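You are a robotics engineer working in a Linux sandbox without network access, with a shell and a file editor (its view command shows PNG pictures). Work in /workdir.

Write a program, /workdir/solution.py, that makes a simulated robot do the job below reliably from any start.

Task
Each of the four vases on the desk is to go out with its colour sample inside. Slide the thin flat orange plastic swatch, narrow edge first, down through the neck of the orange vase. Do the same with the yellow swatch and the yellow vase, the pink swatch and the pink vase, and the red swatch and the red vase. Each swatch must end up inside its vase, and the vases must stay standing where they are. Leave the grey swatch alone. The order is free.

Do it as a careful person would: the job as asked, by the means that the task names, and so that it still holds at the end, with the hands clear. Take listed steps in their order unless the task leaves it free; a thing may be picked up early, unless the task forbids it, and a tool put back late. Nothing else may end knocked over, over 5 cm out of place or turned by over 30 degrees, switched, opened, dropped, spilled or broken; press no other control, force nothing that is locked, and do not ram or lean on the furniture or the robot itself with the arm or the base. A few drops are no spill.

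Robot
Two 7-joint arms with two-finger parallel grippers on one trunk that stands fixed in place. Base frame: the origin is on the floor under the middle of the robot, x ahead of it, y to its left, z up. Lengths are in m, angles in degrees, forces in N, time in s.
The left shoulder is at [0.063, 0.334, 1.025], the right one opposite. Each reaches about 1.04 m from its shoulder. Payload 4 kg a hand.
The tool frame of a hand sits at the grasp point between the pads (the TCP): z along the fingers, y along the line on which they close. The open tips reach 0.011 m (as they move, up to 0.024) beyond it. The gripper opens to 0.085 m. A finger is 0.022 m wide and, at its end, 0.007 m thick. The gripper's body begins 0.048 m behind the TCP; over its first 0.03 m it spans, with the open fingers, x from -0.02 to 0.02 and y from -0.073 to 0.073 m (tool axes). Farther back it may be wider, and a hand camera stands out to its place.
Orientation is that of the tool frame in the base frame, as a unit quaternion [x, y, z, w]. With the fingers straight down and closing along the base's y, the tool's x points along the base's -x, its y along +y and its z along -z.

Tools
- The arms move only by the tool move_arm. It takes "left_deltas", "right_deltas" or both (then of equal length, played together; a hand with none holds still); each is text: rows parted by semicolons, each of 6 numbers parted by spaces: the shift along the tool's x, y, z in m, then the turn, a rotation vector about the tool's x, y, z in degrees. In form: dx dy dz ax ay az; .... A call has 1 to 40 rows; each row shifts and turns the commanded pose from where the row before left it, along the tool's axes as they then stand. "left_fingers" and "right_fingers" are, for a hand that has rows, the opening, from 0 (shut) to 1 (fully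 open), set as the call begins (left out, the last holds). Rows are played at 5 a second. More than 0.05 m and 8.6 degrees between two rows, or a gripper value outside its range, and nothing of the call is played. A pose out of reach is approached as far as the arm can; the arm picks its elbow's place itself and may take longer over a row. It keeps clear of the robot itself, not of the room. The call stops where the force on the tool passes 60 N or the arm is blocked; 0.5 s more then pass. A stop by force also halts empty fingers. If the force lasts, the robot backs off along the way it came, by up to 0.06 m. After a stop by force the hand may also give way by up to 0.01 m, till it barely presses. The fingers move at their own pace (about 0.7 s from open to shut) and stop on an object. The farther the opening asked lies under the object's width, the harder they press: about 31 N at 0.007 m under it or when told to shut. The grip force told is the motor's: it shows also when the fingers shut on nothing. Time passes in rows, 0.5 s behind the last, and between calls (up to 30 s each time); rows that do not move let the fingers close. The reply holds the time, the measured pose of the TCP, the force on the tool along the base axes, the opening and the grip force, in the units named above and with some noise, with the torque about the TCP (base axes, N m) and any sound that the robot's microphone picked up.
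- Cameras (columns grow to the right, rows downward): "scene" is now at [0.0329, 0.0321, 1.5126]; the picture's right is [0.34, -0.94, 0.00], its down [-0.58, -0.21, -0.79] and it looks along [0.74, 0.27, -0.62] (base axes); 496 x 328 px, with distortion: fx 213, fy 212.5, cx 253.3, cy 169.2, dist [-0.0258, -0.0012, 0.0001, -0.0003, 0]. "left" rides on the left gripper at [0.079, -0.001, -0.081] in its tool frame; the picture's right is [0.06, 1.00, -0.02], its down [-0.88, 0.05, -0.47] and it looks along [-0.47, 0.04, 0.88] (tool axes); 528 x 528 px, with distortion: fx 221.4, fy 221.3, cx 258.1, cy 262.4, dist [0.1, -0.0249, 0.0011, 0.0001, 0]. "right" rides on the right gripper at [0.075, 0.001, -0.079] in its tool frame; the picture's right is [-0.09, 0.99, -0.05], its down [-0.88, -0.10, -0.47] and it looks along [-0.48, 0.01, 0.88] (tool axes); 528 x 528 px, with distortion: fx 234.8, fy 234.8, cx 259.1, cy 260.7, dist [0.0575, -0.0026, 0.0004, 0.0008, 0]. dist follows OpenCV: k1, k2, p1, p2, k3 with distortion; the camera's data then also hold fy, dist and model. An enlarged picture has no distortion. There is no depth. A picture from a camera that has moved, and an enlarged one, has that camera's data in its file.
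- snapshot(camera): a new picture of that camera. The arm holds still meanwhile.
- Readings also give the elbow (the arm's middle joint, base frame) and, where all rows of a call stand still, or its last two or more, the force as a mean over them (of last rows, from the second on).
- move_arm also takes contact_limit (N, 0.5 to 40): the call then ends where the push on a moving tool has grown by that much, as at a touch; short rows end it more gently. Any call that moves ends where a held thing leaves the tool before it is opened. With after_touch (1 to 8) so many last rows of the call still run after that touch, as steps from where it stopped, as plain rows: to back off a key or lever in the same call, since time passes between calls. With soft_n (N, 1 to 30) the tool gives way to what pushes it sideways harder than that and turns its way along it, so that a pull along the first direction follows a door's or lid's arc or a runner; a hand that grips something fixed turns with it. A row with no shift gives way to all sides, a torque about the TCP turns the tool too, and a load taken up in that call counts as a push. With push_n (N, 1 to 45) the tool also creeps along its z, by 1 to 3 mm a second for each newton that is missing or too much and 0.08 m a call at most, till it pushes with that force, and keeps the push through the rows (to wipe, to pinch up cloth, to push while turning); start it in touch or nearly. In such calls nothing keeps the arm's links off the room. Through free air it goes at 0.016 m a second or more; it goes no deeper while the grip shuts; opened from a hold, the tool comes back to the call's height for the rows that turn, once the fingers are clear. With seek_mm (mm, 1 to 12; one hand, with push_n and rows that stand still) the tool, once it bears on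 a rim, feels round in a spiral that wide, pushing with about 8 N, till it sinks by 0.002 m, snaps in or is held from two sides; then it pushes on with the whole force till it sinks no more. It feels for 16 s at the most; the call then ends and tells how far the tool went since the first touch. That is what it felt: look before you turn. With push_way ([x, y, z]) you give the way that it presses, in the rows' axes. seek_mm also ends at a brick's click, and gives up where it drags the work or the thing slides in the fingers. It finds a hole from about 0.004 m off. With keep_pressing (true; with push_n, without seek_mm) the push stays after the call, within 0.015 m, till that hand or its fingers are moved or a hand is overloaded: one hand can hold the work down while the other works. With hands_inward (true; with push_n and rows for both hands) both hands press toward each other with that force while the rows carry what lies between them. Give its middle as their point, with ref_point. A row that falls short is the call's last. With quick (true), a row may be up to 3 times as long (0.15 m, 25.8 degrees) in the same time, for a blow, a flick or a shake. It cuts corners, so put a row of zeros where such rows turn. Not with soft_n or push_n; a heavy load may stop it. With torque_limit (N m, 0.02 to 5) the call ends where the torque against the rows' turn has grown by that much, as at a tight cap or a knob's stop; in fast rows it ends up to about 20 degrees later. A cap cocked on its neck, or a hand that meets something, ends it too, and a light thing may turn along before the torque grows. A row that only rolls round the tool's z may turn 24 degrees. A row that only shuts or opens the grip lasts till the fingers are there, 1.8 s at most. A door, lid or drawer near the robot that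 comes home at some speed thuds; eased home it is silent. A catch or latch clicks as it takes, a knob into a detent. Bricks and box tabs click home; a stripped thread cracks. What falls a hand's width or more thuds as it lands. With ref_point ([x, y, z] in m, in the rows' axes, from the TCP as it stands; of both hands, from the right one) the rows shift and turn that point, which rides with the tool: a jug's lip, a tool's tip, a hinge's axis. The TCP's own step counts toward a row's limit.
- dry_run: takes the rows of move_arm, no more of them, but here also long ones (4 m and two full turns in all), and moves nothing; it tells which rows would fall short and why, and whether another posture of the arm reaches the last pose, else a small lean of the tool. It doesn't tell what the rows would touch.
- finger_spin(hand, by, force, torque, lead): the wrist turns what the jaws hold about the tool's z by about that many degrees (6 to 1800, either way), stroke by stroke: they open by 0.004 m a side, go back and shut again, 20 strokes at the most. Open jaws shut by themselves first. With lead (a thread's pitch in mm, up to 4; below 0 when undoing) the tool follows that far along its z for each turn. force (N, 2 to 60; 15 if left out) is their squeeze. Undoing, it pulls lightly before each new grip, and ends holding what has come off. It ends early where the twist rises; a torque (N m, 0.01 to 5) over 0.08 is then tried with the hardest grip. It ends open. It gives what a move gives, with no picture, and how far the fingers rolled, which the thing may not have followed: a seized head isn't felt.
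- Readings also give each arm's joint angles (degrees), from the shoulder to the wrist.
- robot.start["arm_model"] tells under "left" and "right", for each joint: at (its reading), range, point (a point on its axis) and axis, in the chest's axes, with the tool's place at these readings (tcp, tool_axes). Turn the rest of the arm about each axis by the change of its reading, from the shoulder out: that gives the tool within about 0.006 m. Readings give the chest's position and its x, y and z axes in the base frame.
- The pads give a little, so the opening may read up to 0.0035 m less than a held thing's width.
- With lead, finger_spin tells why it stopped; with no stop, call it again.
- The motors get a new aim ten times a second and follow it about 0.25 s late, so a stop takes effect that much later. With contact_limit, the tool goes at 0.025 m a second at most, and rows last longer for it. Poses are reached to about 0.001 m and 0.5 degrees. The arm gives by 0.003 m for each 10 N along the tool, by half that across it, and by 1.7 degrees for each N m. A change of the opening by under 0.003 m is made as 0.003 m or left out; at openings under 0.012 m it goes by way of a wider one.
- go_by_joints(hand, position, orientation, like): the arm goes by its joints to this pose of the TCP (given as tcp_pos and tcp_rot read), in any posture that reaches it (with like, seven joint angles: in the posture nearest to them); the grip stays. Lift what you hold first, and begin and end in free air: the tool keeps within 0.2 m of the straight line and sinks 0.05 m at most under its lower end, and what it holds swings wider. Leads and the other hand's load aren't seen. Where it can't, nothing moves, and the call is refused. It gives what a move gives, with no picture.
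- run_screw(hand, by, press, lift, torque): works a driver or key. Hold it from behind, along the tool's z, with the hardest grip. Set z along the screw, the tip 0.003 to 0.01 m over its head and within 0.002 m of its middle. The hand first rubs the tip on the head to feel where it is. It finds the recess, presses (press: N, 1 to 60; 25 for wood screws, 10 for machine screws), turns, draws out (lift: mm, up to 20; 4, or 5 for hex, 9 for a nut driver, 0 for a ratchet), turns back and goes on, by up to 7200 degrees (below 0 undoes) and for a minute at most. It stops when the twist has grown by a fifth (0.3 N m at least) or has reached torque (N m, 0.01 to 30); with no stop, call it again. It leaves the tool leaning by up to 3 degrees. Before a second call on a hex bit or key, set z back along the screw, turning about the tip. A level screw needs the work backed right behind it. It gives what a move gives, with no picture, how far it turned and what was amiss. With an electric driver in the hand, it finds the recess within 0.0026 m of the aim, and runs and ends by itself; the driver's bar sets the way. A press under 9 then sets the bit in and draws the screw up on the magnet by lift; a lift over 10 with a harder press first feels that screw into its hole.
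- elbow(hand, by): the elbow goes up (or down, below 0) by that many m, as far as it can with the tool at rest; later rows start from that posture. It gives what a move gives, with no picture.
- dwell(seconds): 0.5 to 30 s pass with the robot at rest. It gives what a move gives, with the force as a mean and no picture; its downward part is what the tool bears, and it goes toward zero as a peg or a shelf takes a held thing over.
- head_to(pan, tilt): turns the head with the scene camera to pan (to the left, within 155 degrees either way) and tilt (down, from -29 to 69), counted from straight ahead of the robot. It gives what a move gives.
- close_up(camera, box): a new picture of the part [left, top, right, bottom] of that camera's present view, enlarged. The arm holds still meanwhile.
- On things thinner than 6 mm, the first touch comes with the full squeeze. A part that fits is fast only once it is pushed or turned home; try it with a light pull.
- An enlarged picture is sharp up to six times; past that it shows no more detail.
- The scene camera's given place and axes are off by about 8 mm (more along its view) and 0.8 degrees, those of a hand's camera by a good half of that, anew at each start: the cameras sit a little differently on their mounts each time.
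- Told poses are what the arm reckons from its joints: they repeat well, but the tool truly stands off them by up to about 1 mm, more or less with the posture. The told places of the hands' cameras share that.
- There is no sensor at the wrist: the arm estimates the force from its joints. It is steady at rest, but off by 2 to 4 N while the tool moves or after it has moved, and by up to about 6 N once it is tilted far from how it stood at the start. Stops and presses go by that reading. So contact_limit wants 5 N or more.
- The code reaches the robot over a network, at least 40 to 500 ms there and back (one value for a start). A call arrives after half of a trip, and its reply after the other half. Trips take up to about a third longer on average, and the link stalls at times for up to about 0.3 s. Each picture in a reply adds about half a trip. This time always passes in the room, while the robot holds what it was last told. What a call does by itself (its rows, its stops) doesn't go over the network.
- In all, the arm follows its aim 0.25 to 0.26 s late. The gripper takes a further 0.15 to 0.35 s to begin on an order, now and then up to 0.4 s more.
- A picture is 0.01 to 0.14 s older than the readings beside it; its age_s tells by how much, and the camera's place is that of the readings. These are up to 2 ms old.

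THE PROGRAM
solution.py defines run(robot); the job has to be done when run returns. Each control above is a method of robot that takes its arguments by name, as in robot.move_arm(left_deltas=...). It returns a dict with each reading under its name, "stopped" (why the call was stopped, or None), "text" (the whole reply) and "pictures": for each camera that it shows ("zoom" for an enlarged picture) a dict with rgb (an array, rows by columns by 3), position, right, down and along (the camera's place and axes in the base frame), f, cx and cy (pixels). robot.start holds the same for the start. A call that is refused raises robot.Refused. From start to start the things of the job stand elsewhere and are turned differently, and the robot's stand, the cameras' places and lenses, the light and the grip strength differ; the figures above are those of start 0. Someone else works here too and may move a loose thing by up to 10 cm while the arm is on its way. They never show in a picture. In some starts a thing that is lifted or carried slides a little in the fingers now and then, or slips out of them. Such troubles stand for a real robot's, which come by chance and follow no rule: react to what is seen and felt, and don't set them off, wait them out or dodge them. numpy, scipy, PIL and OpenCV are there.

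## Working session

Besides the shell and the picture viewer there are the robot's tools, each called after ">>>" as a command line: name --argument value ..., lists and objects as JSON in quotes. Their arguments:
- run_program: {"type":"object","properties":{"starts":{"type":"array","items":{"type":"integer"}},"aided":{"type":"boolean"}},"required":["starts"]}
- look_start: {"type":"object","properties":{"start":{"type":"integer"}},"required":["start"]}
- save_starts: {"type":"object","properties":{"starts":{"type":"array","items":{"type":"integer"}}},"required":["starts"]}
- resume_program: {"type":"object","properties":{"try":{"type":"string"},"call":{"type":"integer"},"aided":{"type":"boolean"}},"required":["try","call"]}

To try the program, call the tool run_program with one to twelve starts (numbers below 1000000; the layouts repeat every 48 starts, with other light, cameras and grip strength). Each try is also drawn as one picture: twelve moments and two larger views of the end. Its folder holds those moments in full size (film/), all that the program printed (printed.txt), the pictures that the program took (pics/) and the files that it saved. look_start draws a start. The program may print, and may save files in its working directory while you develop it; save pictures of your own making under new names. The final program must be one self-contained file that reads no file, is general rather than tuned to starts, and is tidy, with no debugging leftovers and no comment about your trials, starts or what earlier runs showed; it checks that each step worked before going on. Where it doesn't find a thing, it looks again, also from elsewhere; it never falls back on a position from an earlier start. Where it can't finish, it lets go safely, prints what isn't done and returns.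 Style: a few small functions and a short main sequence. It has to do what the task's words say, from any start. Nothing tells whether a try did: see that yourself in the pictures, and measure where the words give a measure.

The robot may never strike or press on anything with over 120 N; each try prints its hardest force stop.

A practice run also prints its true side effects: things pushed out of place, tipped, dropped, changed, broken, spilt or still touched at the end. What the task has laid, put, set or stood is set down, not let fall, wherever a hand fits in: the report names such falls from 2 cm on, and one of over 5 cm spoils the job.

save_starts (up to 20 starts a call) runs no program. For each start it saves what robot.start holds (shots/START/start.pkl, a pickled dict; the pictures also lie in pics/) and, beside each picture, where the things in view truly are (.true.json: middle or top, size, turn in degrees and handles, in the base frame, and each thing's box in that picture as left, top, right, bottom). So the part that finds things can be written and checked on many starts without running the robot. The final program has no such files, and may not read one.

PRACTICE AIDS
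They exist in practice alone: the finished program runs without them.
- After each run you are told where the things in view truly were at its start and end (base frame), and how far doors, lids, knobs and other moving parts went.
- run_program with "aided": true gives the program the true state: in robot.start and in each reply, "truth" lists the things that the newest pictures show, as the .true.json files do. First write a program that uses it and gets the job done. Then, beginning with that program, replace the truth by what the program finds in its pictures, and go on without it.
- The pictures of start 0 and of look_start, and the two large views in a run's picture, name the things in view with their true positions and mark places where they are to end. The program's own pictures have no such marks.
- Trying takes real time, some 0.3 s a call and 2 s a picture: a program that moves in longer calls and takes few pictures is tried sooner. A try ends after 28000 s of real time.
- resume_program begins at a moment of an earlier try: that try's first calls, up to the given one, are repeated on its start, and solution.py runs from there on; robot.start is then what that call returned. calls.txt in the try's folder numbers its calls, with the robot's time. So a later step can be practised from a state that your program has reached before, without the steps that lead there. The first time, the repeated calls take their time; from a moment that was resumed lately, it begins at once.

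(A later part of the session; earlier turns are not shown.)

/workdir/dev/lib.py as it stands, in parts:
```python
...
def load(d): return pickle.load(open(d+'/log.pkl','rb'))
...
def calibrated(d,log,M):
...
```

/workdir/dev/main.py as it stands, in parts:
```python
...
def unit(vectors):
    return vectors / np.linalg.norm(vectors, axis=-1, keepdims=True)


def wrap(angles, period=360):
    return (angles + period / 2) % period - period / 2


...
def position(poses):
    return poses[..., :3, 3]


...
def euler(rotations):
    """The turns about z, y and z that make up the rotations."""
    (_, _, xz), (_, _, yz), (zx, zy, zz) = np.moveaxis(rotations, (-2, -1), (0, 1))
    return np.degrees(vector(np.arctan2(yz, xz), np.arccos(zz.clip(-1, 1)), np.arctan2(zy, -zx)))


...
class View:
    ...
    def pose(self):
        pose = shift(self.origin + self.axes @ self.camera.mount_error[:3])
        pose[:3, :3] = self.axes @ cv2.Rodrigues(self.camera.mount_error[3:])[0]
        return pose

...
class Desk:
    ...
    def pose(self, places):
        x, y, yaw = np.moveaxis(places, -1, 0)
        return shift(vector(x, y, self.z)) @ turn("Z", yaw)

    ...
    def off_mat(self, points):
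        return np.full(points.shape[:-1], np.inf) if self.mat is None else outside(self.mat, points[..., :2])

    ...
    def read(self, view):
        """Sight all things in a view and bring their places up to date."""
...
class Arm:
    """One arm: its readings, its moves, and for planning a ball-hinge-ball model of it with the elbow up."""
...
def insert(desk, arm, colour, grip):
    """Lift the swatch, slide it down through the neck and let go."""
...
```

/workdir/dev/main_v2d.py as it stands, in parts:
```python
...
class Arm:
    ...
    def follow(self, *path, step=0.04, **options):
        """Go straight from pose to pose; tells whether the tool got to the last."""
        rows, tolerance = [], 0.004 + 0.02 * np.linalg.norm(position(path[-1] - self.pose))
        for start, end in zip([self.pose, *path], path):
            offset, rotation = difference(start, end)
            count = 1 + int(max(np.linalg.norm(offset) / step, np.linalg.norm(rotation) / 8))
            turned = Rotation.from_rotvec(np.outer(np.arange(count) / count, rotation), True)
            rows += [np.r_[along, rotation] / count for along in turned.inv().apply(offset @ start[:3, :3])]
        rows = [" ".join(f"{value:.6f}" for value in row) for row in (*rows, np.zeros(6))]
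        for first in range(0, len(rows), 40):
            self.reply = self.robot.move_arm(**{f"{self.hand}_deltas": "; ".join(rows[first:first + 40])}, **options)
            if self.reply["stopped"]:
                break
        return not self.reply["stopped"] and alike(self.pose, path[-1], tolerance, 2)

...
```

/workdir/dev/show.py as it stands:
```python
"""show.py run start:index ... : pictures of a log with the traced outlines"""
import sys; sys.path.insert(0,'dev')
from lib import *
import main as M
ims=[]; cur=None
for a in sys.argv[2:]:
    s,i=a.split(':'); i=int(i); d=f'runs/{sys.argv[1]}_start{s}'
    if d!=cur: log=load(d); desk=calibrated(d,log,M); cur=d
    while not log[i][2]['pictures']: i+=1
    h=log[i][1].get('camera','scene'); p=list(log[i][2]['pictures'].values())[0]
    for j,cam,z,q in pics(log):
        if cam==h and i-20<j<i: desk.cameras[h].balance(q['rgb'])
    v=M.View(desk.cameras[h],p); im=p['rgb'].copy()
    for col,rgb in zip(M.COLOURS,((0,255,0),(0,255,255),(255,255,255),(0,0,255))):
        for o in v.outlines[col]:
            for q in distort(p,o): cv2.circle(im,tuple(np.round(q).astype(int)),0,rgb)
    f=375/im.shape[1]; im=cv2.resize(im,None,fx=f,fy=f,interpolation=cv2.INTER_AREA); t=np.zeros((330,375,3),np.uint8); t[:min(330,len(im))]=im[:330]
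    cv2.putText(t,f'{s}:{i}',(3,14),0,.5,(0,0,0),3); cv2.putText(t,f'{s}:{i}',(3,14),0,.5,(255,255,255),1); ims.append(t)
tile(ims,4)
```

```bash
cd /workdir && sed -n '159,183p;238,264p' runs/017_start76/printed.txt | sed 's/  */ /g; s/move_arm//' | cut -c1-170; cat dev/lib.py | head -80
```

```text
PLAN orange right slide_swatch 0.779 -0.469 -35 cost 9.9 heading 60 skew -85 tilt 45
 #221 t=461.7  r [0.7564, -0.478, 1.0347] [-33 60 -13 28 -33 89 86] w 0.0851 F [0.5, -0.5, -0.1] n 25 
 #224 t=465.7  r [0.7564, -0.4782, 1.0352] [-33 60 -13 28 -33 89 86] w 0.0 F [0.4, -0.4, -0.1] n 2 
 #225 t=468.2  r [0.7843, -0.4927, 0.8874] [-33 73 -14 27 -33 82 94] w 0.0 F [0.5, -0.6, -0.5] n 8 
 #228 t=471.1  r [0.7842, -0.4929, 0.8876] [-33 73 -14 27 -33 82 94] w 0.0 F [0.5, -0.6, -0.3] n 2 
 #229 t=472.9  r [0.7886, -0.4966, 0.8622] [-32 76 -14 24 -32 82 94] w 0.0 F [0.3, 1.6, 0.8] n 5 
 #230 t=474.1  r [0.7916, -0.4975, 0.8609] [-32 76 -13 24 -32 81 94] w 0.0 F [0.2, 0.9, 0.6] n 2 
 #231 t=477.3  r [0.792, -0.4978, 0.8533] [-32 76 -14 25 -32 80 95] w 0.0 F [2.5, 0.7, 0.9] n 22 stopped in row 12 (right hand): the force on the tool changed by as much 
 #232 t=478.6  r [0.791, -0.498, 0.8533] [-32 76 -14 25 -32 80 95] w 0.0 F [3.0, 0.2, -0.4] n 2 
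 #233 t=482.2  r [0.7571, -0.5462, 0.851] [-38 75 -14 27 -32 82 99] w 0.0 F [2.2, 1.0, -1.0] n 14 
 #234 t=484.2  r [0.7291, -0.5264, 1.0351] [-38 61 -15 26 -32 93 88] w 0.0 F [1.3, 0.1, -1.3] n 6 
 #235 t=486.3  r [0.7289, -0.5269, 1.0345] [-38 61 -15 26 -32 93 88] w 0.0851 F [1.2, 0.1, -1.3] n 2 
PLAN orange right slide_swatch 0.778 -0.471 -35 cost 10.6 heading 45 skew 80 tilt 50
 #238 t=494.5  r [0.786, -0.4994, 1.0348] [-36 55 -16 43 -36 71 82] w 0.0851 F [0.1, -1.4, 0.3] n 13 
 #241 t=498.6  r [0.786, -0.4994, 1.0345] [-36 55 -16 43 -36 71 82] w 0.0 F [0.2, -1.5, 0.4] n 2 
 #242 t=501.1  r [0.7863, -0.4995, 0.8867] [-38 63 -18 54 -40 57 97] w 0.0 F [2.1, -1.8, -0.3] n 8 
 #245 t=503.9  r [0.7863, -0.4993, 0.8868] [-38 63 -18 54 -40 57 97] w 0.0 F [2.1, -1.8, -0.3] n 2 
 #246 t=505.7  r [0.786, -0.4992, 0.8615] [-38 65 -19 55 -40 55 99] w 0.0 F [0.7, -1.0, 1.1] n 5 
 #247 t=507.0  r [0.7863, -0.4994, 0.8599] [-38 65 -18 55 -40 55 99] w 0.0 F [0.9, -0.5, 1.5] n 2 
 #248 t=509.9  r [0.7861, -0.4998, 0.8525] [-38 66 -19 55 -40 55 100] w 0.0 F [2.9, -1.3, 2.4] n 22 stopped in row 10 (right hand): the force on the tool changed by as mu
 #249 t=511.1  r [0.7863, -0.4999, 0.8526] [-38 66 -19 55 -40 55 100] w 0.0 F [3.0, -1.3, 1.7] n 2 
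 #250 t=515.0  r [0.7973, -0.5581, 0.8495] [-39 73 -16 38 -37 66 95] w 0.0 F [0.7, -0.1, 0.8] n 15 
 #251 t=517.1  r [0.7876, -0.5518, 1.0355] [-38 62 -16 27 -35 81 79] w 0.0 F [2.0, -1.6, 0.8] n 6 
 #252 t=519.4  r [0.7874, -0.5519, 1.0347] [-38 62 -16 27 -35 81 80] w 0.0851 F [2.0, -1.7, 1.0] n 2 
PLAN yellow right insert 0.837 -0.403 -18 cost 3.9 heading -18 skew 0 tilt 15
PLAN orange right slide_swatch 0.778 -0.47 -34 cost 11.3 heading 0 skew 34 tilt 15
 #331 t=677.0  l [0.4989, 0.3496, 1.1807] [-10 -9 9 107 -33 49 52] w 0.0851 F [-0.4, -0.9, -1.4] n 19 
 #332 t=678.6 go_by_joints l [0.5002, 0.3496, 1.1796] [-19 -9 2 107 -35 50 54] w 0.0851 F [-0.8, -0.6, -1.4] n 1 
 #333 t=682.1  r [0.7666, -0.4832, 1.0343] [-12 53 10 27 -12 86 16] w 0.0851 F [1.4, -2.5, -1.4] n 13 
 #336 t=686.0  r [0.7669, -0.4826, 1.0342] [-12 53 10 27 -12 86 16] w 0.0 F [0.7, -2.4, -1.2] n 2 
 #337 t=688.5  r [0.7933, -0.49, 0.8892] [-11 59 8 41 -12 66 19] w 0.0 F [2.2, -0.7, -0.7] n 8 
 #340 t=691.3  r [0.7933, -0.4899, 0.8895] [-11 59 8 41 -12 66 19] w 0.0 F [2.1, -0.8, -0.5] n 2 
 #341 t=693.1  r [0.7976, -0.491, 0.8634] [-11 61 8 41 -12 64 18] w 0.0 F [1.6, -1.4, 0.2] n 5 
 #342 t=694.4  r [0.7997, -0.491, 0.8621] [-11 62 9 39 -12 65 18] w 0.0 F [0.1, -0.5, 0.3] n 2 
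 #343 t=697.1  r [0.7998, -0.4913, 0.8545] [-11 62 8 40 -12 64 18] w 0.0 F [-0.4, 1.1, 2.6] n 22 stopped in row 10 (right hand): the force on the tool changed by as much 
 #344 t=698.3  r [0.7988, -0.4915, 0.8545] [-11 62 8 41 -12 63 19] w 0.0 F [0.0, 1.4, 1.5] n 2 
 #345 t=702.1  r [0.8098, -0.5491, 0.8516] [-17 69 8 26 -13 71 22] w 0.0 F [1.5, 1.2, -0.1] n 15 
 #346 t=704.2  r [0.7532, -0.5297, 1.0359] [-16 53 8 27 -11 86 20] w 0.0 F [-0.5, -0.4, 0.8] n 6 
 #347 t=706.4  r [0.753, -0.5299, 1.0354] [-16 53 8 27 -11 86 20] w 0.0851 F [0.2, -0.6, 0.3] n 2 
PLAN orange right slide_swatch 0.778 -0.471 -34 cost 12.2 heading -15 skew 19 tilt 10
 #350 t=714.5  r [0.7398, -0.48, 1.0346] [-10 53 12 26 -9 92 0] w 0.0851 F [1.4, 0.4, -0.1] n 13 
 #353 t=718.2  r [0.7398, -0.48, 1.0347] [-10 53 12 26 -9 92 0] w 0.0 F [1.4, 0.4, -0.1] n 2 
 #354 t=720.6  r [0.7896, -0.4914, 0.8881] [-10 64 11 29 -10 77 0] w 0.0 F [2.0, -1.2, -1.4] n 8 
 #357 t=723.5  r [0.7894, -0.4914, 0.8883] [-10 64 11 29 -10 77 0] w 0.0 F [1.8, -1.2, -1.3] n 2 
 #358 t=725.3  r [0.7978, -0.4929, 0.8633] [-10 67 11 27 -10 76 0] w 0.0 F [0.0, 0.1, 0.6] n 5 
 #359 t=726.5  r [0.8008, -0.4933, 0.8617] [-10 69 11 23 -10 79 0] w 0.0 F [0.7, 0.1, -1.0] n 2 
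 #360 t=729.5  r [0.8013, -0.4934, 0.854] [-10 69 11 24 -10 78 0] w 0.0 F [1.5, -0.6, 0.6] n 22 stopped in row 10 (right hand): the force on the tool changed by as much a
 #361 t=730.7  r [0.8011, -0.4933, 0.8541] [-10 68 11 26 -10 76 0] w 0.0 F [1.5, -0.4, 1.0] n 2 
 #362 t=734.3  r [0.7676, -0.5425, 0.8512] [-14 63 10 38 -10 69 6] w 0.0 F [2.5, 0.3, 0.2] n 14 
 #363 t=736.4  r [0.7273, -0.5311, 1.0354] [-15 52 10 27 -9 91 4] w 0.0 F [1.9, -1.2, 0.4] n 6 
 #364 t=738.4  r [0.7274, -0.5309, 1.0349] [-15 52 10 27 -9 91 4] w 0.0848 F [1.9, -1.2, 0.2] n 2 
PLAN orange right slide_swatch 0.775 -0.474 -33 cost 11.8 heading 60 skew -87 tilt 30
import pickle,glob,numpy as np,cv2
COL=['orange','yellow','pink','red']
def load(d): return pickle.load(open(d+'/log.pkl','rb'))
def truth(log):
    for n,k,r in log:
        t=r.get('truth') or []
        if len(t)>=8 and all(('vase' in x['name'])==(i%2==1) for i,x in enumerate(t[:8])):
            return {(COL[i//2],'vase' if i%2 else 'swatch'):x for i,x in enumerate(t[:8])}
def pics(log,start=False):
    for i,(n,k,r) in enumerate(log):
        if i or start:
            for c,p in r['pictures'].items(): yield i,k.get('camera',c),c=='zoom',p
def proj(c,P):
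    d=np.atleast_2d(P)-c['position']; R=np.array([c['right'],c['down'],c['along']])
    K=np.array([[c['f'],0,c['cx']],[0,c.get('fy',c['f']),c['cy']],[0,0,1]])
    return cv2.projectPoints(d@R.T,np.zeros(3),np.zeros(3),K,np.array(c.get('dist',np.zeros(5)),float))[0][:,0]
import os
def calibrated(d,log,M):
    f=d+'/desk.pkl'
    if not os.path.exists(f):
        desk=M.Desk(None)
        V=[M.View(desk.cameras[cam],p) for i,cam,zoom,p in list(pics(log))[:9]]
        S=desk.find_vases(V[:3]); desk.adjust(S)
        assert all([desk.read(v) for v in V[:3]]); desk.measure_top(V[:3]); [desk.read(v) for v in V[3:]]
        for _ in range(2):
            desk.places={k:p for k,p in desk.places.items() if k[1]=='vase'}
            desk.adjust(sum([desk.read(v) for v in V],[]))
        desk.measure_top(V[1:3])
        pickle.dump(dict(z=desk.z,scale=desk.scale,places=desk.places,mat=desk.mat,top=desk.top,keep_out=desk.keep_out,cams={k:(c.mount_error,c.wood) for k,c in desk.cameras.items()}),open(f,'wb'))
    s=pickle.load(open(f,'rb')); desk=M.Desk(None)
    for k,(e,w) in s.pop('cams').items(): desk.cameras[k].mount_error=e; desk.cameras[k].wood=w
    desk.__dict__.update(s); return desk
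def distort(p,px):
    K=np.array([[p['f'],0,p['cx']],[0,p.get('fy',p['f']),p['cy']],[0,0,1]])
    return cv2.projectPoints(np.c_[px/p['f'],np.ones(len(px))],np.zeros(3),np.zeros(3),K,np.array(p.get('dist',np.zeros(5)),float))[0][:,0]
def tile(ims,cols,out='/tmp/m.png'):
    ims=list(ims)+[np.zeros_like(ims[0])]*(-len(ims)%cols)
    cv2.imwrite(out,np.vstack([np.hstack(ims[k:k+cols]) for k in range(0,len(ims),cols)])[:,:,::-1])
```

```bash
cd /workdir && export OMP_NUM_THREADS=1 && python dev/show.py 017 76:223 76:227 76:237 76:244 76:254 76:339 76:349 76:356 58:110 58:114 58:318 53:302
```

```text
(no output)
```

View /tmp/m.png

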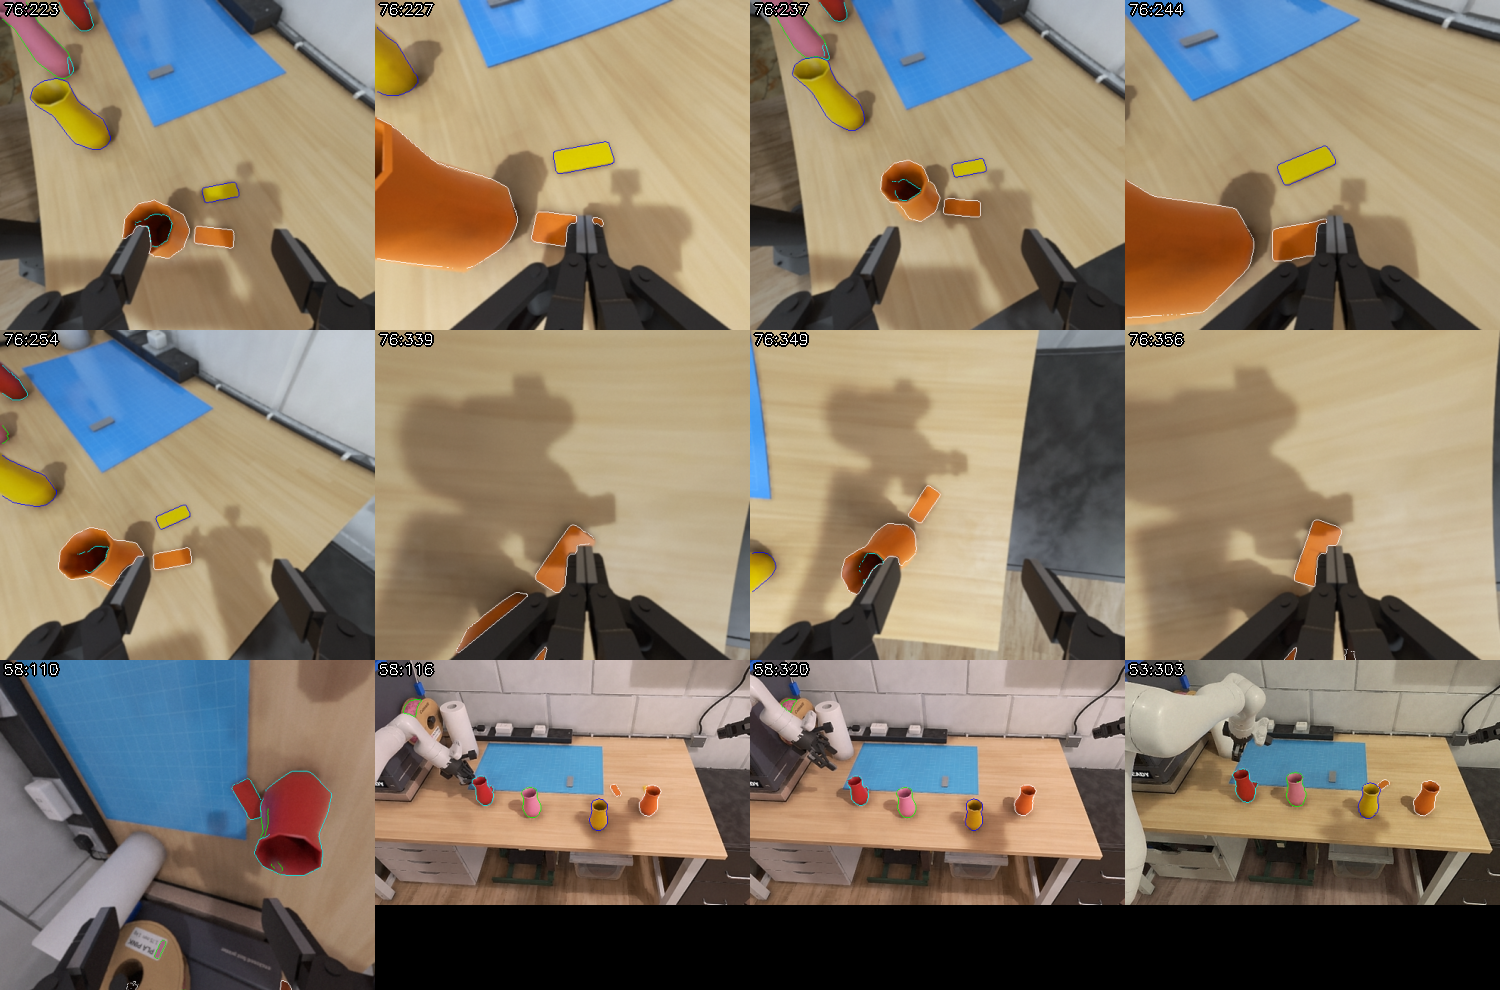

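```bash
cd /workdir && cat dev/near.py; cat dev/mock.py; cat dev/replay.py
```

```text
"""One swatch dropped near a vase: can it be brought in? Draws the failures."""
import sys; sys.path.insert(0,'dev')
from mock import *
import cv2
from lib import tile
D=pickle.load(open('dev/desks.pkl','rb')); ims=[]; res=[]
for seed in eval(sys.argv[1]):
    rng=np.random.default_rng(seed); s=list(D)[rng.integers(17)]; d=copy.deepcopy(D[s]); P=d['places']; sc=d['scale']; c=M.COLOURS[seed%4]
    D0=Base(None); D0.scale=sc
    while 1:
        a=rng.uniform(0,6.28); p=np.r_[P[c,'vase'][:2]+rng.uniform(.04,.11)*np.array([np.cos(a),np.sin(a)]),rng.uniform(0,180)]
        if all(D0.off_swatch(p,np.array([[*o[:2],0]]))[0]>(.029 if j[1]=='vase' else .04)*sc for j,o in P.items() if j!=(c,'swatch')): P[c,'swatch']=p; break
    M.Desk=Base; r=Robot(d,rng); M.held_pose=held_pose; desk=Desk(r); arms=[M.Arm(r,'left'),M.Arm(r,'right')]; M.survey(desk,arms); t0=time.time(); msg=[]; track=[p]
    for _ in range(7):
        if (c,'swatch') not in desk.places: break
        try: M.handle(desk,arms,c)
        except M.Setback as e:
            msg.append(str(e))
            if 'reached' in str(e): break
        if (c,'swatch') in r.places: track.append(r.places[c,'swatch'])
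    res.append(len(r.grips) if r.inside else 0)
    if not r.inside or r.minroom<-.002 or len(r.grips)>4:
        print(seed,s,bool(r.inside),'dist',round(M.apart(p,P[c,'vase'])*1e3),'cpu',round(time.time()-t0),'room',round(r.minroom*1e3),*r.grips,set(msg),r.where,flush=True)
        im=np.full((300,300,3),255,np.uint8); o=P[c,'vase'][:2]; px=lambda q:np.int32(150-(np.atleast_2d(q)[:,:2]-o)[:,::-1]*600)
        cv2.polylines(im,[px(d['mat'])],1,(0,0,255)); cv2.line(im,*px(np.array([o,min(arms,key=lambda a:M.apart(a.shoulder,o)).shoulder[:2]])),(200,200,200))
        for k,q in P.items():
            for part in desk.shape(k[1],desk.pose(q)): cv2.polylines(im,[px(M.hull(part[:,:2]))],1,(0,0,0))
        for i,q in enumerate(track): cv2.polylines(im,[px(M.hull(desk.shape('swatch',desk.pose(q))[0][:,:2]))],1,(0,160,0) if i else (255,0,0))
        cv2.putText(im,f'{seed} {c} {o.round(2)} z{d["z"]:.2f}',(3,14),0,.45,(0,0,0)); im[-1]=im[:,-1]=0; ims.append(im)
print(np.bincount(res))
if ims: tile(ims[:15],5,sys.argv[2] if len(sys.argv)>2 else '/tmp/m.png')
"""Kinematic mock: checks logic and planning with perfect sight."""
import sys,time,pickle,copy; sys.path.insert(0,'dev')
import numpy as np, main as M
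from scipy.spatial.transform import Rotation as Ro
np.set_printoptions(suppress=True, linewidth=200, precision=3)
class Refused(Exception): pass
class Robot:
    Refused=Refused
    def __init__(s,d,rng,pmove=0,pslip=0,verbose=False):
        s.d=d; s.start=dict(d['start']); s.places=copy.deepcopy(d['places']); s.rng=rng; s.pmove=pmove; s.pslip=pslip; s.v=verbose
        s.st={k:v for k,v in s.start.items()}; s.st['stopped']=None
        s.arms={h:M.Arm(s,h) for h in('left','right')}
        s.pose={h:a.pose for h,a in s.arms.items()}
        s.where=''; s.held=None; s.inside=set(); s.t=0; s.events=[]; s.minroom=1; s.grips=[]
        s.desk=M.Desk(None); s.desk.z=d['z']; s.desk.scale=d['scale']; s.desk.places=s.places
    def disturb(s):
        if s.rng.random()<s.pmove:
            keys=[k for k in s.places if k[0] not in s.inside]; k=keys[s.rng.integers(len(keys))]
            for _ in range(30):
                a=s.rng.uniform(0,6.28); p=s.places[k]+np.r_[s.rng.uniform(.03,.1)*np.array([np.cos(a),np.sin(a)]),s.rng.uniform(-30,30)]
                if all(np.linalg.norm(p[:2]-o[:2])>.085*s.d['scale'] for kk,o in s.places.items() if kk!=k) and p[0]<.97 and p[0]>.55: s.places[k]=p; s.events.append('mv'); break
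    def reply(s,h,q=None):
        a=s.arms[h]; P=s.pose[h]
        if q is None:
            q=a.joints(P)
        s.st.update({h+'_tcp_pos':M.position(P).tolist(),h+'_tcp_rot':Ro.from_matrix(P[:3,:3]).as_quat().tolist(),h+'_joint angles':list(q)})
        return dict(s.st)
    def head_to(s,**k): return dict(s.st)
    def dwell(s,seconds): s.t+=seconds; return dict(s.st)
    def slip(s,h):
        if s.held and s.held[0]==h and s.rng.random()<s.pslip:
            s.events.append('slip'); s.release(h); s.st[h+'_finger_force']=0; s.st[h+'_grip_width']-=.009
    def go_by_joints(s,hand,position,orientation,like):
        P=M.shift(position); P[:3,:3]=Ro.from_quat(orientation).as_matrix()
        s.t+=1+abs(np.array(like)-s.st[hand+'_joint angles']).max()/40
        s.pose[hand]=P; s.st['stopped']=None; s.disturb(); s.slip(hand)
        if s.v: print('   swing',hand,np.array(position),np.round(like))
        return s.reply(hand,like)
    def release(s,h):
        _,c,H=s.held; s.held=None; W=s.pose[h]@H
        if W[2,0]>.5: W=W@M.turn('Z',180)
        low=M.position(W@M.shift([.035*s.d['scale'],0,0]))
        if W[2,0]<-.9 and np.linalg.norm(low[:2]-s.places[c,'vase'][:2])<.008: s.inside.add(c); s.events.append('in')
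        else:
            s.places[c,'swatch']=np.r_[M.position(W)[:2],np.degrees(np.arctan2(W[1,0],W[0,0]))]
            if M.position(W)[2]>s.d['z']+.02:
                s.events.append('FALL')
                while any(np.linalg.norm(s.places[c,'swatch'][:2]-o[:2])<.07*s.d['scale'] for k,o in s.places.items() if k[1]=='vase'): s.places[c,'swatch']+=s.rng.normal(0,1,3)*[.01,.01,50]
    def move_arm(s,contact_limit=None,**k):
        h='left' if 'left_deltas' in k else 'right'; a=s.arms[h]; s.st['stopped']=None
        if h+'_fingers' in k:
            w=k[h+'_fingers']*.085; assert 0<=w<=.0851
            if s.held and s.held[0]==h and w>s.st[h+'_grip_width']: s.release(h)
            s.st[h+'_finger_force']=0; old=s.st[h+'_grip_width']; s.st[h+'_grip_width']=w
            for (c,kind),p in list(s.places.items()):
                H=np.linalg.inv(s.pose[h])@s.desk.pose(p)
                if kind=='swatch' and np.linalg.norm(M.position(H))<.05 and w<old-.005 and M.position(s.pose[h])[2]<s.d['z']+.032:
                    s.held=(h,c,H); s.st[h+'_finger_force']=30; s.st[h+'_grip_width']=w+.009; del s.places[c,kind]
                    s.grips.append(c[0]+str(round(np.degrees(np.arcsin(min(1,abs(H[1,0])))))))
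        rows=[np.array(r.split(),float) for r in k[h+'_deltas'].split(';')]; assert len(rows)<=40
        pushed=0
        for r in rows:
            assert np.linalg.norm(r[:3])<=.05 and np.linalg.norm(r[3:])<=8.6,r
            D=M.shift(r[:3]); D[:3,:3]=Ro.from_rotvec(r[3:],True).as_matrix(); P=s.pose[h]@D; s.t+=.2
            if np.linalg.norm(a.links(P)[1]-a.shoulder)>a.upper+a.fore+.0005: s.events.append('REACH'); break
            w=s.st[h+'_grip_width']; low=M.transform(P,M.vector([-.011,.011],0,M.tip_reach(w)))[:,2].min()
            floor=s.d['z']
            if w<.002 and low<s.d['z']+.006:
                tips=M.transform(P,M.vector([-.011,.011],0,M.tip_reach(w))); tip=tips[np.argmin(tips[:,2])]
                for t in s.places:
                    if t[1]=='swatch' and s.desk.off_swatch(s.places[t],tip[None])[0]<.008:
                        s.places[t]=s.places[t]+M.position(P-s.pose[h])*[1,1,0]
                        if s.desk.off_swatch(s.places[t],tip[None])[0]<.001: floor+=.004
                        if not pushed and np.linalg.norm(M.position(P-s.pose[h])[:2])>.002: s.grips.append(t[0][0]+'P'); pushed=1
            s.pose[h]=P
            ign=[t for t in s.places if t[1]=='swatch' or (t[0] in s.inside or (s.held and t[0]==s.held[1])) and M.position(P)[2]>s.desk.rim_z()]
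            room=M.clearance(s.desk,a,P,w,ign)
            if room<min(s.minroom,-.002):
                import traceback
                s.where=[f.name for f in traceback.extract_stack()[-6:-2]],M.position(P),M.euler(P[:3,:3]).round(),[t for t in s.places if M.clearance(s.desk,a,P,w,ign+[t])>room]
            s.minroom=min(s.minroom,room)
            if (a.limits-abs(a.joints(P))).min()<1 and s.t>20 and 'LIMIT' not in s.events: s.events.append('LIMIT')
            if low<floor-(.0002 if (contact_limit or 0)<10 and floor==s.d['z'] or contact_limit==6 else .004):
                if not contact_limit: s.events.append('HIT')
                s.pose[h]=M.shift([0,0,floor-low])@P; s.st['stopped']='contact'; break
        s.t+=.7
        if len(rows)>3 and not contact_limit: s.slip(h)
        if len(rows)>12 and not contact_limit and s.t>60 and M.position(s.pose[h])[2]>s.desk.rim_z()+.07: s.disturb()
        if s.v: print('   move',h,M.position(s.pose[h]),len(rows),k.get(h+'_fingers',''),s.st['stopped'] or '')
        return s.reply(h)
class V:
    def __init__(s,name,cam): s.name=name; s.camera=cam; s.origin=np.zeros(3)
Base=M.Base0=M.Desk
class Desk(Base):
    def view(s,name,*a,**k): s.robot.t+=.8; return V(name,s.cameras[name])
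    def read(s,view):
        out=[]
        for k,p in s.robot.places.items():
            if view.name=='scene' and k[1]=='swatch': continue
            if view.name!='scene':
                P=s.robot.pose[view.name]
                if np.linalg.norm(M.position(P)[:2]-p[:2])>.12+1.2*(M.position(P)[2]-s.z): continue
            s.places[k]=p.copy(); out.append(M.Sighting(view,k,p.copy(),None,1))
        return out
    def find_vases(s,views): s.z=s.robot.d['z']; s.scale=s.robot.d['scale']; return s.read(views[0])
    def adjust(s,_): pass
    def find_askew(s,*a): pass
    def measure_top(s,views):
        th=np.array([p[:2] for p in s.places.values()]); s.mat=s.robot.d['mat']; s.top=np.vstack([th,s.mat]); s.keep_out=s.mat[np.argmax(s.mat@(-1,1))]+M.TALL_THINGS
def held_pose(desk,arm,view,colour,expected):
    if not arm.robot.held: return expected
    H=arm.robot.held[2]
    return H if H[:3,0]@expected[:3,0]>0 else H@M.turn('Z',180)
def trial(d,seed,**k):
    M.Desk=Base; r=Robot(d,np.random.default_rng(seed),**k); M.Desk=Desk; M.held_pose=held_pose
    msgs=[]; M.print=lambda *a: (msgs.append(' '.join(map(str,a))), r.v and print(*a))
    t0=time.time(); M.run(r)
    return r,msgs,time.time()-t0
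if __name__=='__main__':
    D=pickle.load(open('dev/desks.pkl','rb'))
    mode=sys.argv[1]; seeds=eval(sys.argv[2]); starts=eval(sys.argv[3]) if len(sys.argv)>3 else list(D); n=ok=0
    for seed in seeds:
        for s in starts:
            d=copy.deepcopy(D[s]); rng=np.random.default_rng(seed*100+s)
            P=d['places']; sc=d['scale']; D0=M.Base0(None); D0.scale=sc
            if seed:
                for k in P:
                    for _ in range(99):
                        p=np.r_[P[k][:2]+rng.uniform(-.025,.025,2),rng.uniform(0,180)]
                        if all(M.apart(p,o)>{'vv':.13,'ss':.075}.get(k[1][0]+j[1][0],.095)*max(sc,1) for j,o in P.items() if j!=k) and p[0]<.91 and (k[1]=='vase' or abs(M.outside(d['mat'],p[:2]))>.03): P[k]=p; break
            if 'n' in mode:
                for c in M.COLOURS:
                    for _ in range(999):
                        a=rng.uniform(0,6.28); p=np.r_[P[c,'vase'][:2]+rng.uniform(.04,.09)*np.array([np.cos(a),np.sin(a)]),rng.uniform(0,180)]
                        if all(D0.off_swatch(p,np.array([[*o[:2],0]]))[0]>(.029 if j[1]=='vase' else .04)*sc for j,o in P.items() if j!=(c,'swatch')): P[c,'swatch']=p; break
            r,msgs,cpu=trial(d,seed*100+s,pmove=.08*('m' in mode),pslip=.05*('s' in mode),verbose='v' in mode)
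            n+=1; ok+=len(r.inside)==4
            if 'q' not in mode or len(r.inside)<4 or r.minroom<0 or {'HIT','REACH','LIMIT'}&set(r.events):
                print(seed,s,len(r.inside),'t',round(r.t),'cpu',round(cpu),'room',round(r.minroom*1e3),*r.grips,'|',' '.join(x for x in r.events if x!='in'),list(dict.fromkeys(msgs[:-1])),r.where,flush=True)
    print(ok,'of',n)
"""Replay the program against a log (works as long as it asks the same calls)."""
import sys; sys.path.insert(0,'dev')
import lib
class End(BaseException): pass
class Robot:
    class Refused(Exception): pass
    def __init__(s,d,last=10**9): s.L=lib.load(d); s.start=s.L[0][2]; s.i=0; s.last=last
    def __getattr__(s,name):
        def f(**k):
            s.i+=1
            if s.i>s.last or s.i>=len(s.L): raise End
            assert s.L[s.i][0]==name,(s.i,name,s.L[s.i][0])
            return s.L[s.i][2]
        return f
```

```bash
cd /workdir && export OMP_NUM_THREADS=1 && cat > dev/case.py <<'E'
"""case.py: planning options for a swatch placed in a logged desk"""
import sys; sys.path.insert(0,'dev')
from lib import *
import main as M, time
np.set_printoptions(suppress=True, linewidth=200, precision=3)
class R: pass
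def setup(d,colour,place):
    log=load(d); desk=calibrated(d,log,M); r=R(); r.start=log[0][2]
    arms=[M.Arm(r,'left'),M.Arm(r,'right')]
    desk.places={k:p for k,p in desk.places.items() if k[1]=='vase' or k[0]=='grey'}
    desk.places[colour,'swatch']=np.array(place,float)
    return desk,arms
def descr(p,desk,colour):
    e=M.euler(p.grip.pose[:3,:3]); pl=desk.places[colour,'swatch']; kw=getattr(p.action,'keywords',{})
    return f"{getattr(p.action,'func',p.action).__name__} {p.arm.hand} c{p.cost:.1f} g{p.grip.cost:.1f} head{e[0]:.0f} tilt{(180-e[1])*(1 if abs(e[2])>90 else -1):.0f} press {kw.get('press')} stroke {kw.get('stroke')} at {M.position(np.linalg.inv(desk.pose(pl))@p.grip.pose)}"
CASES={'53':('runs/017_start53','red',(0.846,0.293,-103)),'58':('runs/017_start58','red',(0.79,0.346,None)),'76':('runs/017_start76','orange',(0.778,-0.47,-35))}
if __name__=='__main__':
    for k in sys.argv[1:]:
        d,c,p=CASES[k]
        if p[2] is None:
            p=[l.split() for l in open(d+'/printed.txt') if l.startswith('PLAN red left slide')][0]; p=[float(x) for x in p[4:7]]
        desk,arms=setup(d,c,p); print(k,p,'z',desk.z,'scale',desk.scale,{a:b[:2] for a,b in desk.places.items()},'\nmat',desk.mat.tolist(),'keep',desk.keep_out.tolist())
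        for f in (M.insertions,M.shifts,M.slides):
            t=time.time(); P=sorted(f(desk,arms,c),key=lambda p:p.cost)
            print(f.__name__,len(P),round(time.time()-t,1),'s')
            for p in P[:5]:
                if np.isfinite(p.cost): print('   ',descr(p,desk,c))
E
python dev/case.py 53 58 76; grep PLAN runs/017_start58/printed.txt
```

```text
53 (0.846, 0.293, -103) z 0.7105346964703739 scale 0.9757926742585614 {('pink', 'vase'): array([0.749, 0.091]), ('red', 'vase'): array([0.775, 0.285]), ('orange', 'vase'): array([ 0.698, -0.379]), ('yellow', 'vase'): array([ 0.688, -0.173]), ('grey', 'swatch'): array([ 0.887, -0.052]), ('red', 'swatch'): array([0.846, 0.293])} 
mat [[0.8030292987823486, -0.194212406873703], [1.134004831314087, -0.22330331802368164], [1.1847164630889893, 0.3536568880081177], [0.853740930557251, 0.3827477991580963]] keep [[0.6837409305572509, 0.5727477991580963], [1.013740930557251, 0.3927477991580963]]
insertions 0 0.0 s
shifts 0 0.2 s
slides 112 2.4 s
58 [0.792, 0.348, -67.0] z 0.6920949096507086 scale 0.874519682989933 {('pink', 'vase'): array([0.676, 0.145]), ('yellow', 'vase'): array([ 0.616, -0.094]), ('orange', 'vase'): array([ 0.679, -0.282]), ('red', 'vase'): array([0.737, 0.331]), ('grey', 'swatch'): array([0.835, 0.005]), ('red', 'swatch'): array([0.792, 0.348])} 
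mat [[0.7629860043525696, -0.12962843477725983], [1.075988531112671, -0.15125612914562225], [1.1143183708190918, 0.4034641981124878], [0.8013157844543457, 0.4250919222831726]] keep [[0.6313157844543457, 0.6150919222831726], [0.9613157844543457, 0.4350919222831726]]
insertions 0 0.0 s
shifts 0 0.2 s
slides 112 3.1 s
    slide_swatch left c28.4 g12.5 head-75 tilt30 press 0.003 stroke [-0.012  0.028  0.   ] at [-0.025  0.007  0.03 ]
    slide_swatch left c29.0 g20.1 head-75 tilt25 press 0.003 stroke [-0.023  0.055  0.   ] at [-0.022  0.007  0.03 ]
    slide_swatch left c54.2 g25.3 head-75 tilt35 press 0.003 stroke [ 0.028 -0.011 -0.   ] at [-0.027 -0.006  0.03 ]
76 (0.778, -0.47, -35) z 0.8236320379316135 scale 1.0079708467262471 {('yellow', 'vase'): array([ 0.656, -0.147]), ('red', 'vase'): array([0.76, 0.31]), ('pink', 'vase'): array([0.644, 0.132]), ('orange', 'vase'): array([ 0.71 , -0.423]), ('grey', 'swatch'): array([ 0.884, -0.018]), ('orange', 'swatch'): array([ 0.778, -0.47 ])} 
mat [[0.7864227294921875, -0.18093723058700562], [1.1761369705200195, -0.20797371864318848], [1.2221958637237549, 0.4559375047683716], [0.8324816226959229, 0.48297399282455444]] keep [[0.6624816226959228, 0.6729739928245544], [0.9924816226959229, 0.49297399282455445]]
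insertions 0 0.0 s
shifts 2 0.3 s
slides 112 3.1 s
    slide_swatch right c9.8 g0.7 head60 tilt40 press 0.003 stroke [-0.034 -0.049  0.   ] at [ 0.026 -0.015  0.03 ]
    slide_swatch right c10.3 g1.2 head60 tilt50 press 0.003 stroke [-0.034 -0.049  0.   ] at [ 0.026 -0.004  0.028]
    slide_swatch right c10.5 g1.8 head45 tilt50 press 0.003 stroke [ 0.01  -0.059  0.   ] at [ 0.023 -0.019  0.028]
    slide_swatch right c10.6 g1.8 head45 tilt50 press 0.003 stroke [ 0.049 -0.034 -0.   ] at [ 0.023 -0.019  0.028]
    slide_swatch right c10.6 g1.8 head45 tilt50 press 0.003 stroke [0.059 0.01  0.   ] at [ 0.023 -0.019  0.028]
PLAN pink left insert 0.843 0.217 -33 cost 0.5 heading -33 skew 0 tilt 20
PLAN red left shift_swatch 0.834 0.367 27 cost 7.2 heading 27 skew 0 tilt 15
PLAN red left insert 0.832 0.216 0 cost 0.4 heading 0 skew 0 tilt 25
PLAN red left insert 0.837 0.126 -9 cost 0.5 heading -9 skew 0 tilt 20
PLAN red left slide_swatch 0.792 0.348 -67 cost 28.0 heading -75 skew -8 tilt 30
PLAN orange right insert 0.786 -0.178 17 cost 0.4 heading 17 skew 0 tilt 20
PLAN yellow right shift_swatch 0.776 -0.304 1 cost 4.6 heading 1 skew 0 tilt 9
PLAN yellow right insert 0.776 -0.186 -24 cost 0.3 heading -24 skew 0 tilt 30
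PLAN red left slide_swatch 0.791 0.345 -66 cost 31.7 heading -75 skew -9 tilt 30
PLAN red left slide_swatch 0.791 0.346 -63 cost 35.7 heading -75 skew -12 tilt 30
PLAN red left slide_swatch 0.79 0.346 -62 cost 40.9 heading -75 skew -13 tilt 30
PLAN red left slide_swatch 0.79 0.347 -61 cost 38.7 heading -60 skew 1 tilt 40
PLAN red left slide_swatch 0.794 0.343 -57 cost 58.2 heading -75 skew -18 tilt 30
PLAN red left slide_swatch 0.793 0.345 -53 cost 58.5 heading -75 skew -22 tilt 30
```

```bash
cd /workdir && export OMP_NUM_THREADS=1 && cat > dev/slidestat.py <<'E'
import sys; sys.path.insert(0,'dev')
from lib import *
import main as M
from scipy.spatial.transform import Rotation as Ro
np.set_printoptions(suppress=True, linewidth=200, precision=3)
for d in sorted(sum([glob.glob(f'runs/{a}_*') for a in sys.argv[1:]],[])):
    if 'slide' not in open(d+'/printed.txt').read() or not os.path.exists(d+'/log.pkl'): continue
    log=load(d)
    try: desk=calibrated(d,log,M)
    except Exception as e: continue
    for i,(n,k,r) in enumerate(log):
        if k.get('contact_limit')==18:
            h='left' if 'left_deltas' in k else 'right'
            p0=np.array(log[i-1][2][h+'_tcp_pos']); p1=np.array(r[h+'_tcp_pos']); R=Ro.from_quat(r[h+'_tcp_rot']).as_matrix()
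            tip=p0+R@[-.011*np.sign(R[2,0])*(abs(R[2,0])>.03),-.007*np.sign(R[2,1])*(abs(R[2,1])>.03),.024]
            def sw(rng,near):
                for j in rng:
                    t=[x for x in log[j][2].get('truth') or [] if 'vase' not in x['name'] and 'middle' in x and np.linalg.norm(np.array(x['middle'][:2])-near[:2])<.075] if log[j][2]['pictures'] else []
                    if t: return min(t,key=lambda x:np.linalg.norm(np.array(x['middle'][:2])-near[:2]))
            a=sw(range(i,i-12,-1),tip)
            if not a: continue
            b=sw(range(i+1,min(len(log),i+14)),np.array(a['middle'])+(p1-p0)/2)
            if not b: continue
            way=M.unit((p1-p0)[:2]); e=M.euler(R); mv=(np.array(b['middle'])-a['middle'])[:2]
            first=np.array([row.split() for row in k[h+'_deltas'].split(';')],float)[:,:3].sum(0); dz=(R@first)[2]
            print(d[5:],i,'top ' if dz<-.002 else 'edge' if dz<.005 else 'nudg','mat' if desk.off_mat(np.array(a['middle']))<0 else 'wood','tilt',round(180-e[1]),'roll',round(M.wrap(e[2]-180)),'way-head',round(M.wrap(np.degrees(np.arctan2(way[1],way[0]))-e[0])),'stroke',round(np.linalg.norm((p1-p0)[:2])*1e3),'moved',round(mv@way*1e3),'stopped' if r['stopped'] else '')
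E
python - <<'E'
import sys; sys.path.insert(0,'dev')
from lib import *
log=load('runs/017_start76')
print(log[3][2]['truth'][0])
E
python dev/slidestat.py 009 010 011 012 013 016 017
```

```text
{'name': 'colour swatch', 'centre': [0.824, -0.262, 0.826], 'size': [0.07, 0.03, 0.005], 'yaw': 88.0, 'tilt': 0, 'foot_top_z': [0.823, 0.829]}
```

```bash
cd /workdir && export OMP_NUM_THREADS=1 && sed -i "s/'middle'/'centre'/g" dev/slidestat.py && python dev/slidestat.py 009 010 011 012 013 016 017
```

```text
012_start14 68 edge mat tilt 20 roll 0 way-head -154 stroke 30 moved 21 
012_start14 85 top  mat tilt 40 roll 0 way-head -141 stroke 29 moved 22 
012_start18 174 top  wood tilt 20 roll 0 way-head -89 stroke 30 moved 30 
012_start22 179 top  wood tilt 30 roll 0 way-head -128 stroke 59 moved 58 
012_start4 52 edge mat tilt 25 roll 0 way-head -109 stroke 31 moved 24 
012_start5 68 top  mat tilt 35 roll 0 way-head -137 stroke 60 moved 0 
012_start5 85 top  mat tilt 25 roll 0 way-head -122 stroke 60 moved 1 
012_start5 102 top  mat tilt 25 roll 0 way-head -106 stroke 60 moved 2 
012_start5 119 top  mat tilt 25 roll -1 way-head -122 stroke 59 moved 1 
012_start5 155 top  wood tilt 25 roll 0 way-head 81 stroke 31 moved 27 
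012_start5 283 edge mat tilt 20 roll -1 way-head 54 stroke 27 moved 20 
013_start15 142 top  wood tilt 35 roll 0 way-head 115 stroke 59 moved 58 
013_start19 157 top  wood tilt 51 roll 0 way-head -178 stroke 59 moved 58 
013_start23 90 edge mat tilt 45 roll 1 way-head 28 stroke 61 moved 51 
016_start27 138 top  wood tilt 45 roll 0 way-head -157 stroke 57 moved 43 
016_start27 155 top  wood tilt 25 roll 0 way-head 153 stroke 60 moved 62 
016_start34 179 top  wood tilt 20 roll 0 way-head -117 stroke 59 moved 59 
016_start35 124 top  wood tilt 15 roll 1 way-head 62 stroke 60 moved 32 
016_start35 141 top  wood tilt 5 roll -1 way-head 33 stroke 30 moved 25 
016_start35 182 top  wood tilt 45 roll 0 way-head 179 stroke 59 moved 52 
016_start69 37 edge mat tilt 25 roll -1 way-head 7 stroke 30 moved 18 
017_start51 105 edge mat tilt 20 roll 0 way-head -59 stroke 30 moved 23 
017_start51 122 top  mat tilt 30 roll 0 way-head -106 stroke 59 moved 0 
017_start51 209 edge mat tilt 25 roll 1 way-head -45 stroke 60 moved 38 
017_start53 70 top  mat tilt 25 roll 0 way-head -122 stroke 60 moved 0 
017_start53 87 edge mat tilt 20 roll -1 way-head 55 stroke 26 moved 17 
017_start53 123 edge mat tilt 25 roll 0 way-head -131 stroke 59 moved 50 
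017_start58 123 top  wood tilt 30 roll 0 way-head -172 stroke 30 moved 1 
017_start58 232 top  wood tilt 30 roll 0 way-head -171 stroke 29 moved 0 
017_start58 249 top  wood tilt 30 roll 0 way-head -169 stroke 30 moved 0 
017_start58 266 top  wood tilt 30 roll -1 way-head -167 stroke 30 moved 1 
017_start58 283 top  wood tilt 40 roll 0 way-head 44 stroke 59 moved 5 
017_start58 300 top  wood tilt 30 roll 0 way-head -161 stroke 30 moved 2 
017_start58 317 top  wood tilt 30 roll -1 way-head -156 stroke 30 moved 3 
017_start60 242 top  wood tilt 30 roll 1 way-head -146 stroke 59 moved 55 
017_start61 78 edge mat tilt 25 roll 0 way-head -16 stroke 30 moved 24 
017_start61 95 edge mat tilt 5 roll 0 way-head 120 stroke 30 moved 25 
017_start61 206 nudg wood tilt 35 roll 0 way-head -3 stroke 50 moved 16 
017_start61 267 edge mat tilt 25 roll 0 way-head -30 stroke 30 moved 25 
017_start61 284 edge mat tilt 35 roll 1 way-head -13 stroke 30 moved 22 
017_start61 345 top  wood tilt 35 roll -1 way-head 136 stroke 58 moved 57 
017_start62 63 edge mat tilt 20 roll 0 way-head -97 stroke 30 moved 23 
017_start62 181 top  wood tilt 50 roll 0 way-head -171 stroke 60 moved 35 
017_start62 266 top  wood tilt 35 roll 0 way-head 146 stroke 28 moved 25 
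017_start76 233 top  wood tilt 45 roll 0 way-head 175 stroke 59 moved 1 
017_start76 250 top  wood tilt 50 roll 0 way-head -125 stroke 59 moved 0 
017_start76 295 nudg wood tilt 50 roll 0 way-head -95 stroke 49 moved 15 
017_start76 345 top  wood tilt 15 roll 0 way-head -79 stroke 59 moved 0 
017_start76 362 top  wood tilt 10 roll 0 way-head -109 stroke 60 moved 4 
017_start76 379 top  wood tilt 30 roll 1 way-head 176 stroke 59 moved 1 
017_start76 396 top  wood tilt 35 roll 0 way-head -124 stroke 61 moved -1 
017_start76 413 top  wood tilt 45 roll 0 way-head 178 stroke 60 moved 2 
017_start76 430 top  wood tilt 50 roll 0 way-head -168 stroke 60 moved 0 
017_start76 447 top  wood tilt 10 roll 1 way-head -91 stroke 60 moved 4 
017_start76 464 top  wood tilt 10 roll 0 way-head -105 stroke 61 moved 4 
017_start76 481 top  wood tilt 50 roll 0 way-head -179 stroke 60 moved 2 
017_start76 498 top  wood tilt 50 roll 0 way-head -180 stroke 60 moved 2 
017_start76 515 top  wood tilt 35 roll 0 way-head 180 stroke 60 moved 1 
017_start76 532 top  wood tilt 35 roll 0 way-head -165 stroke 60 moved 1 
```

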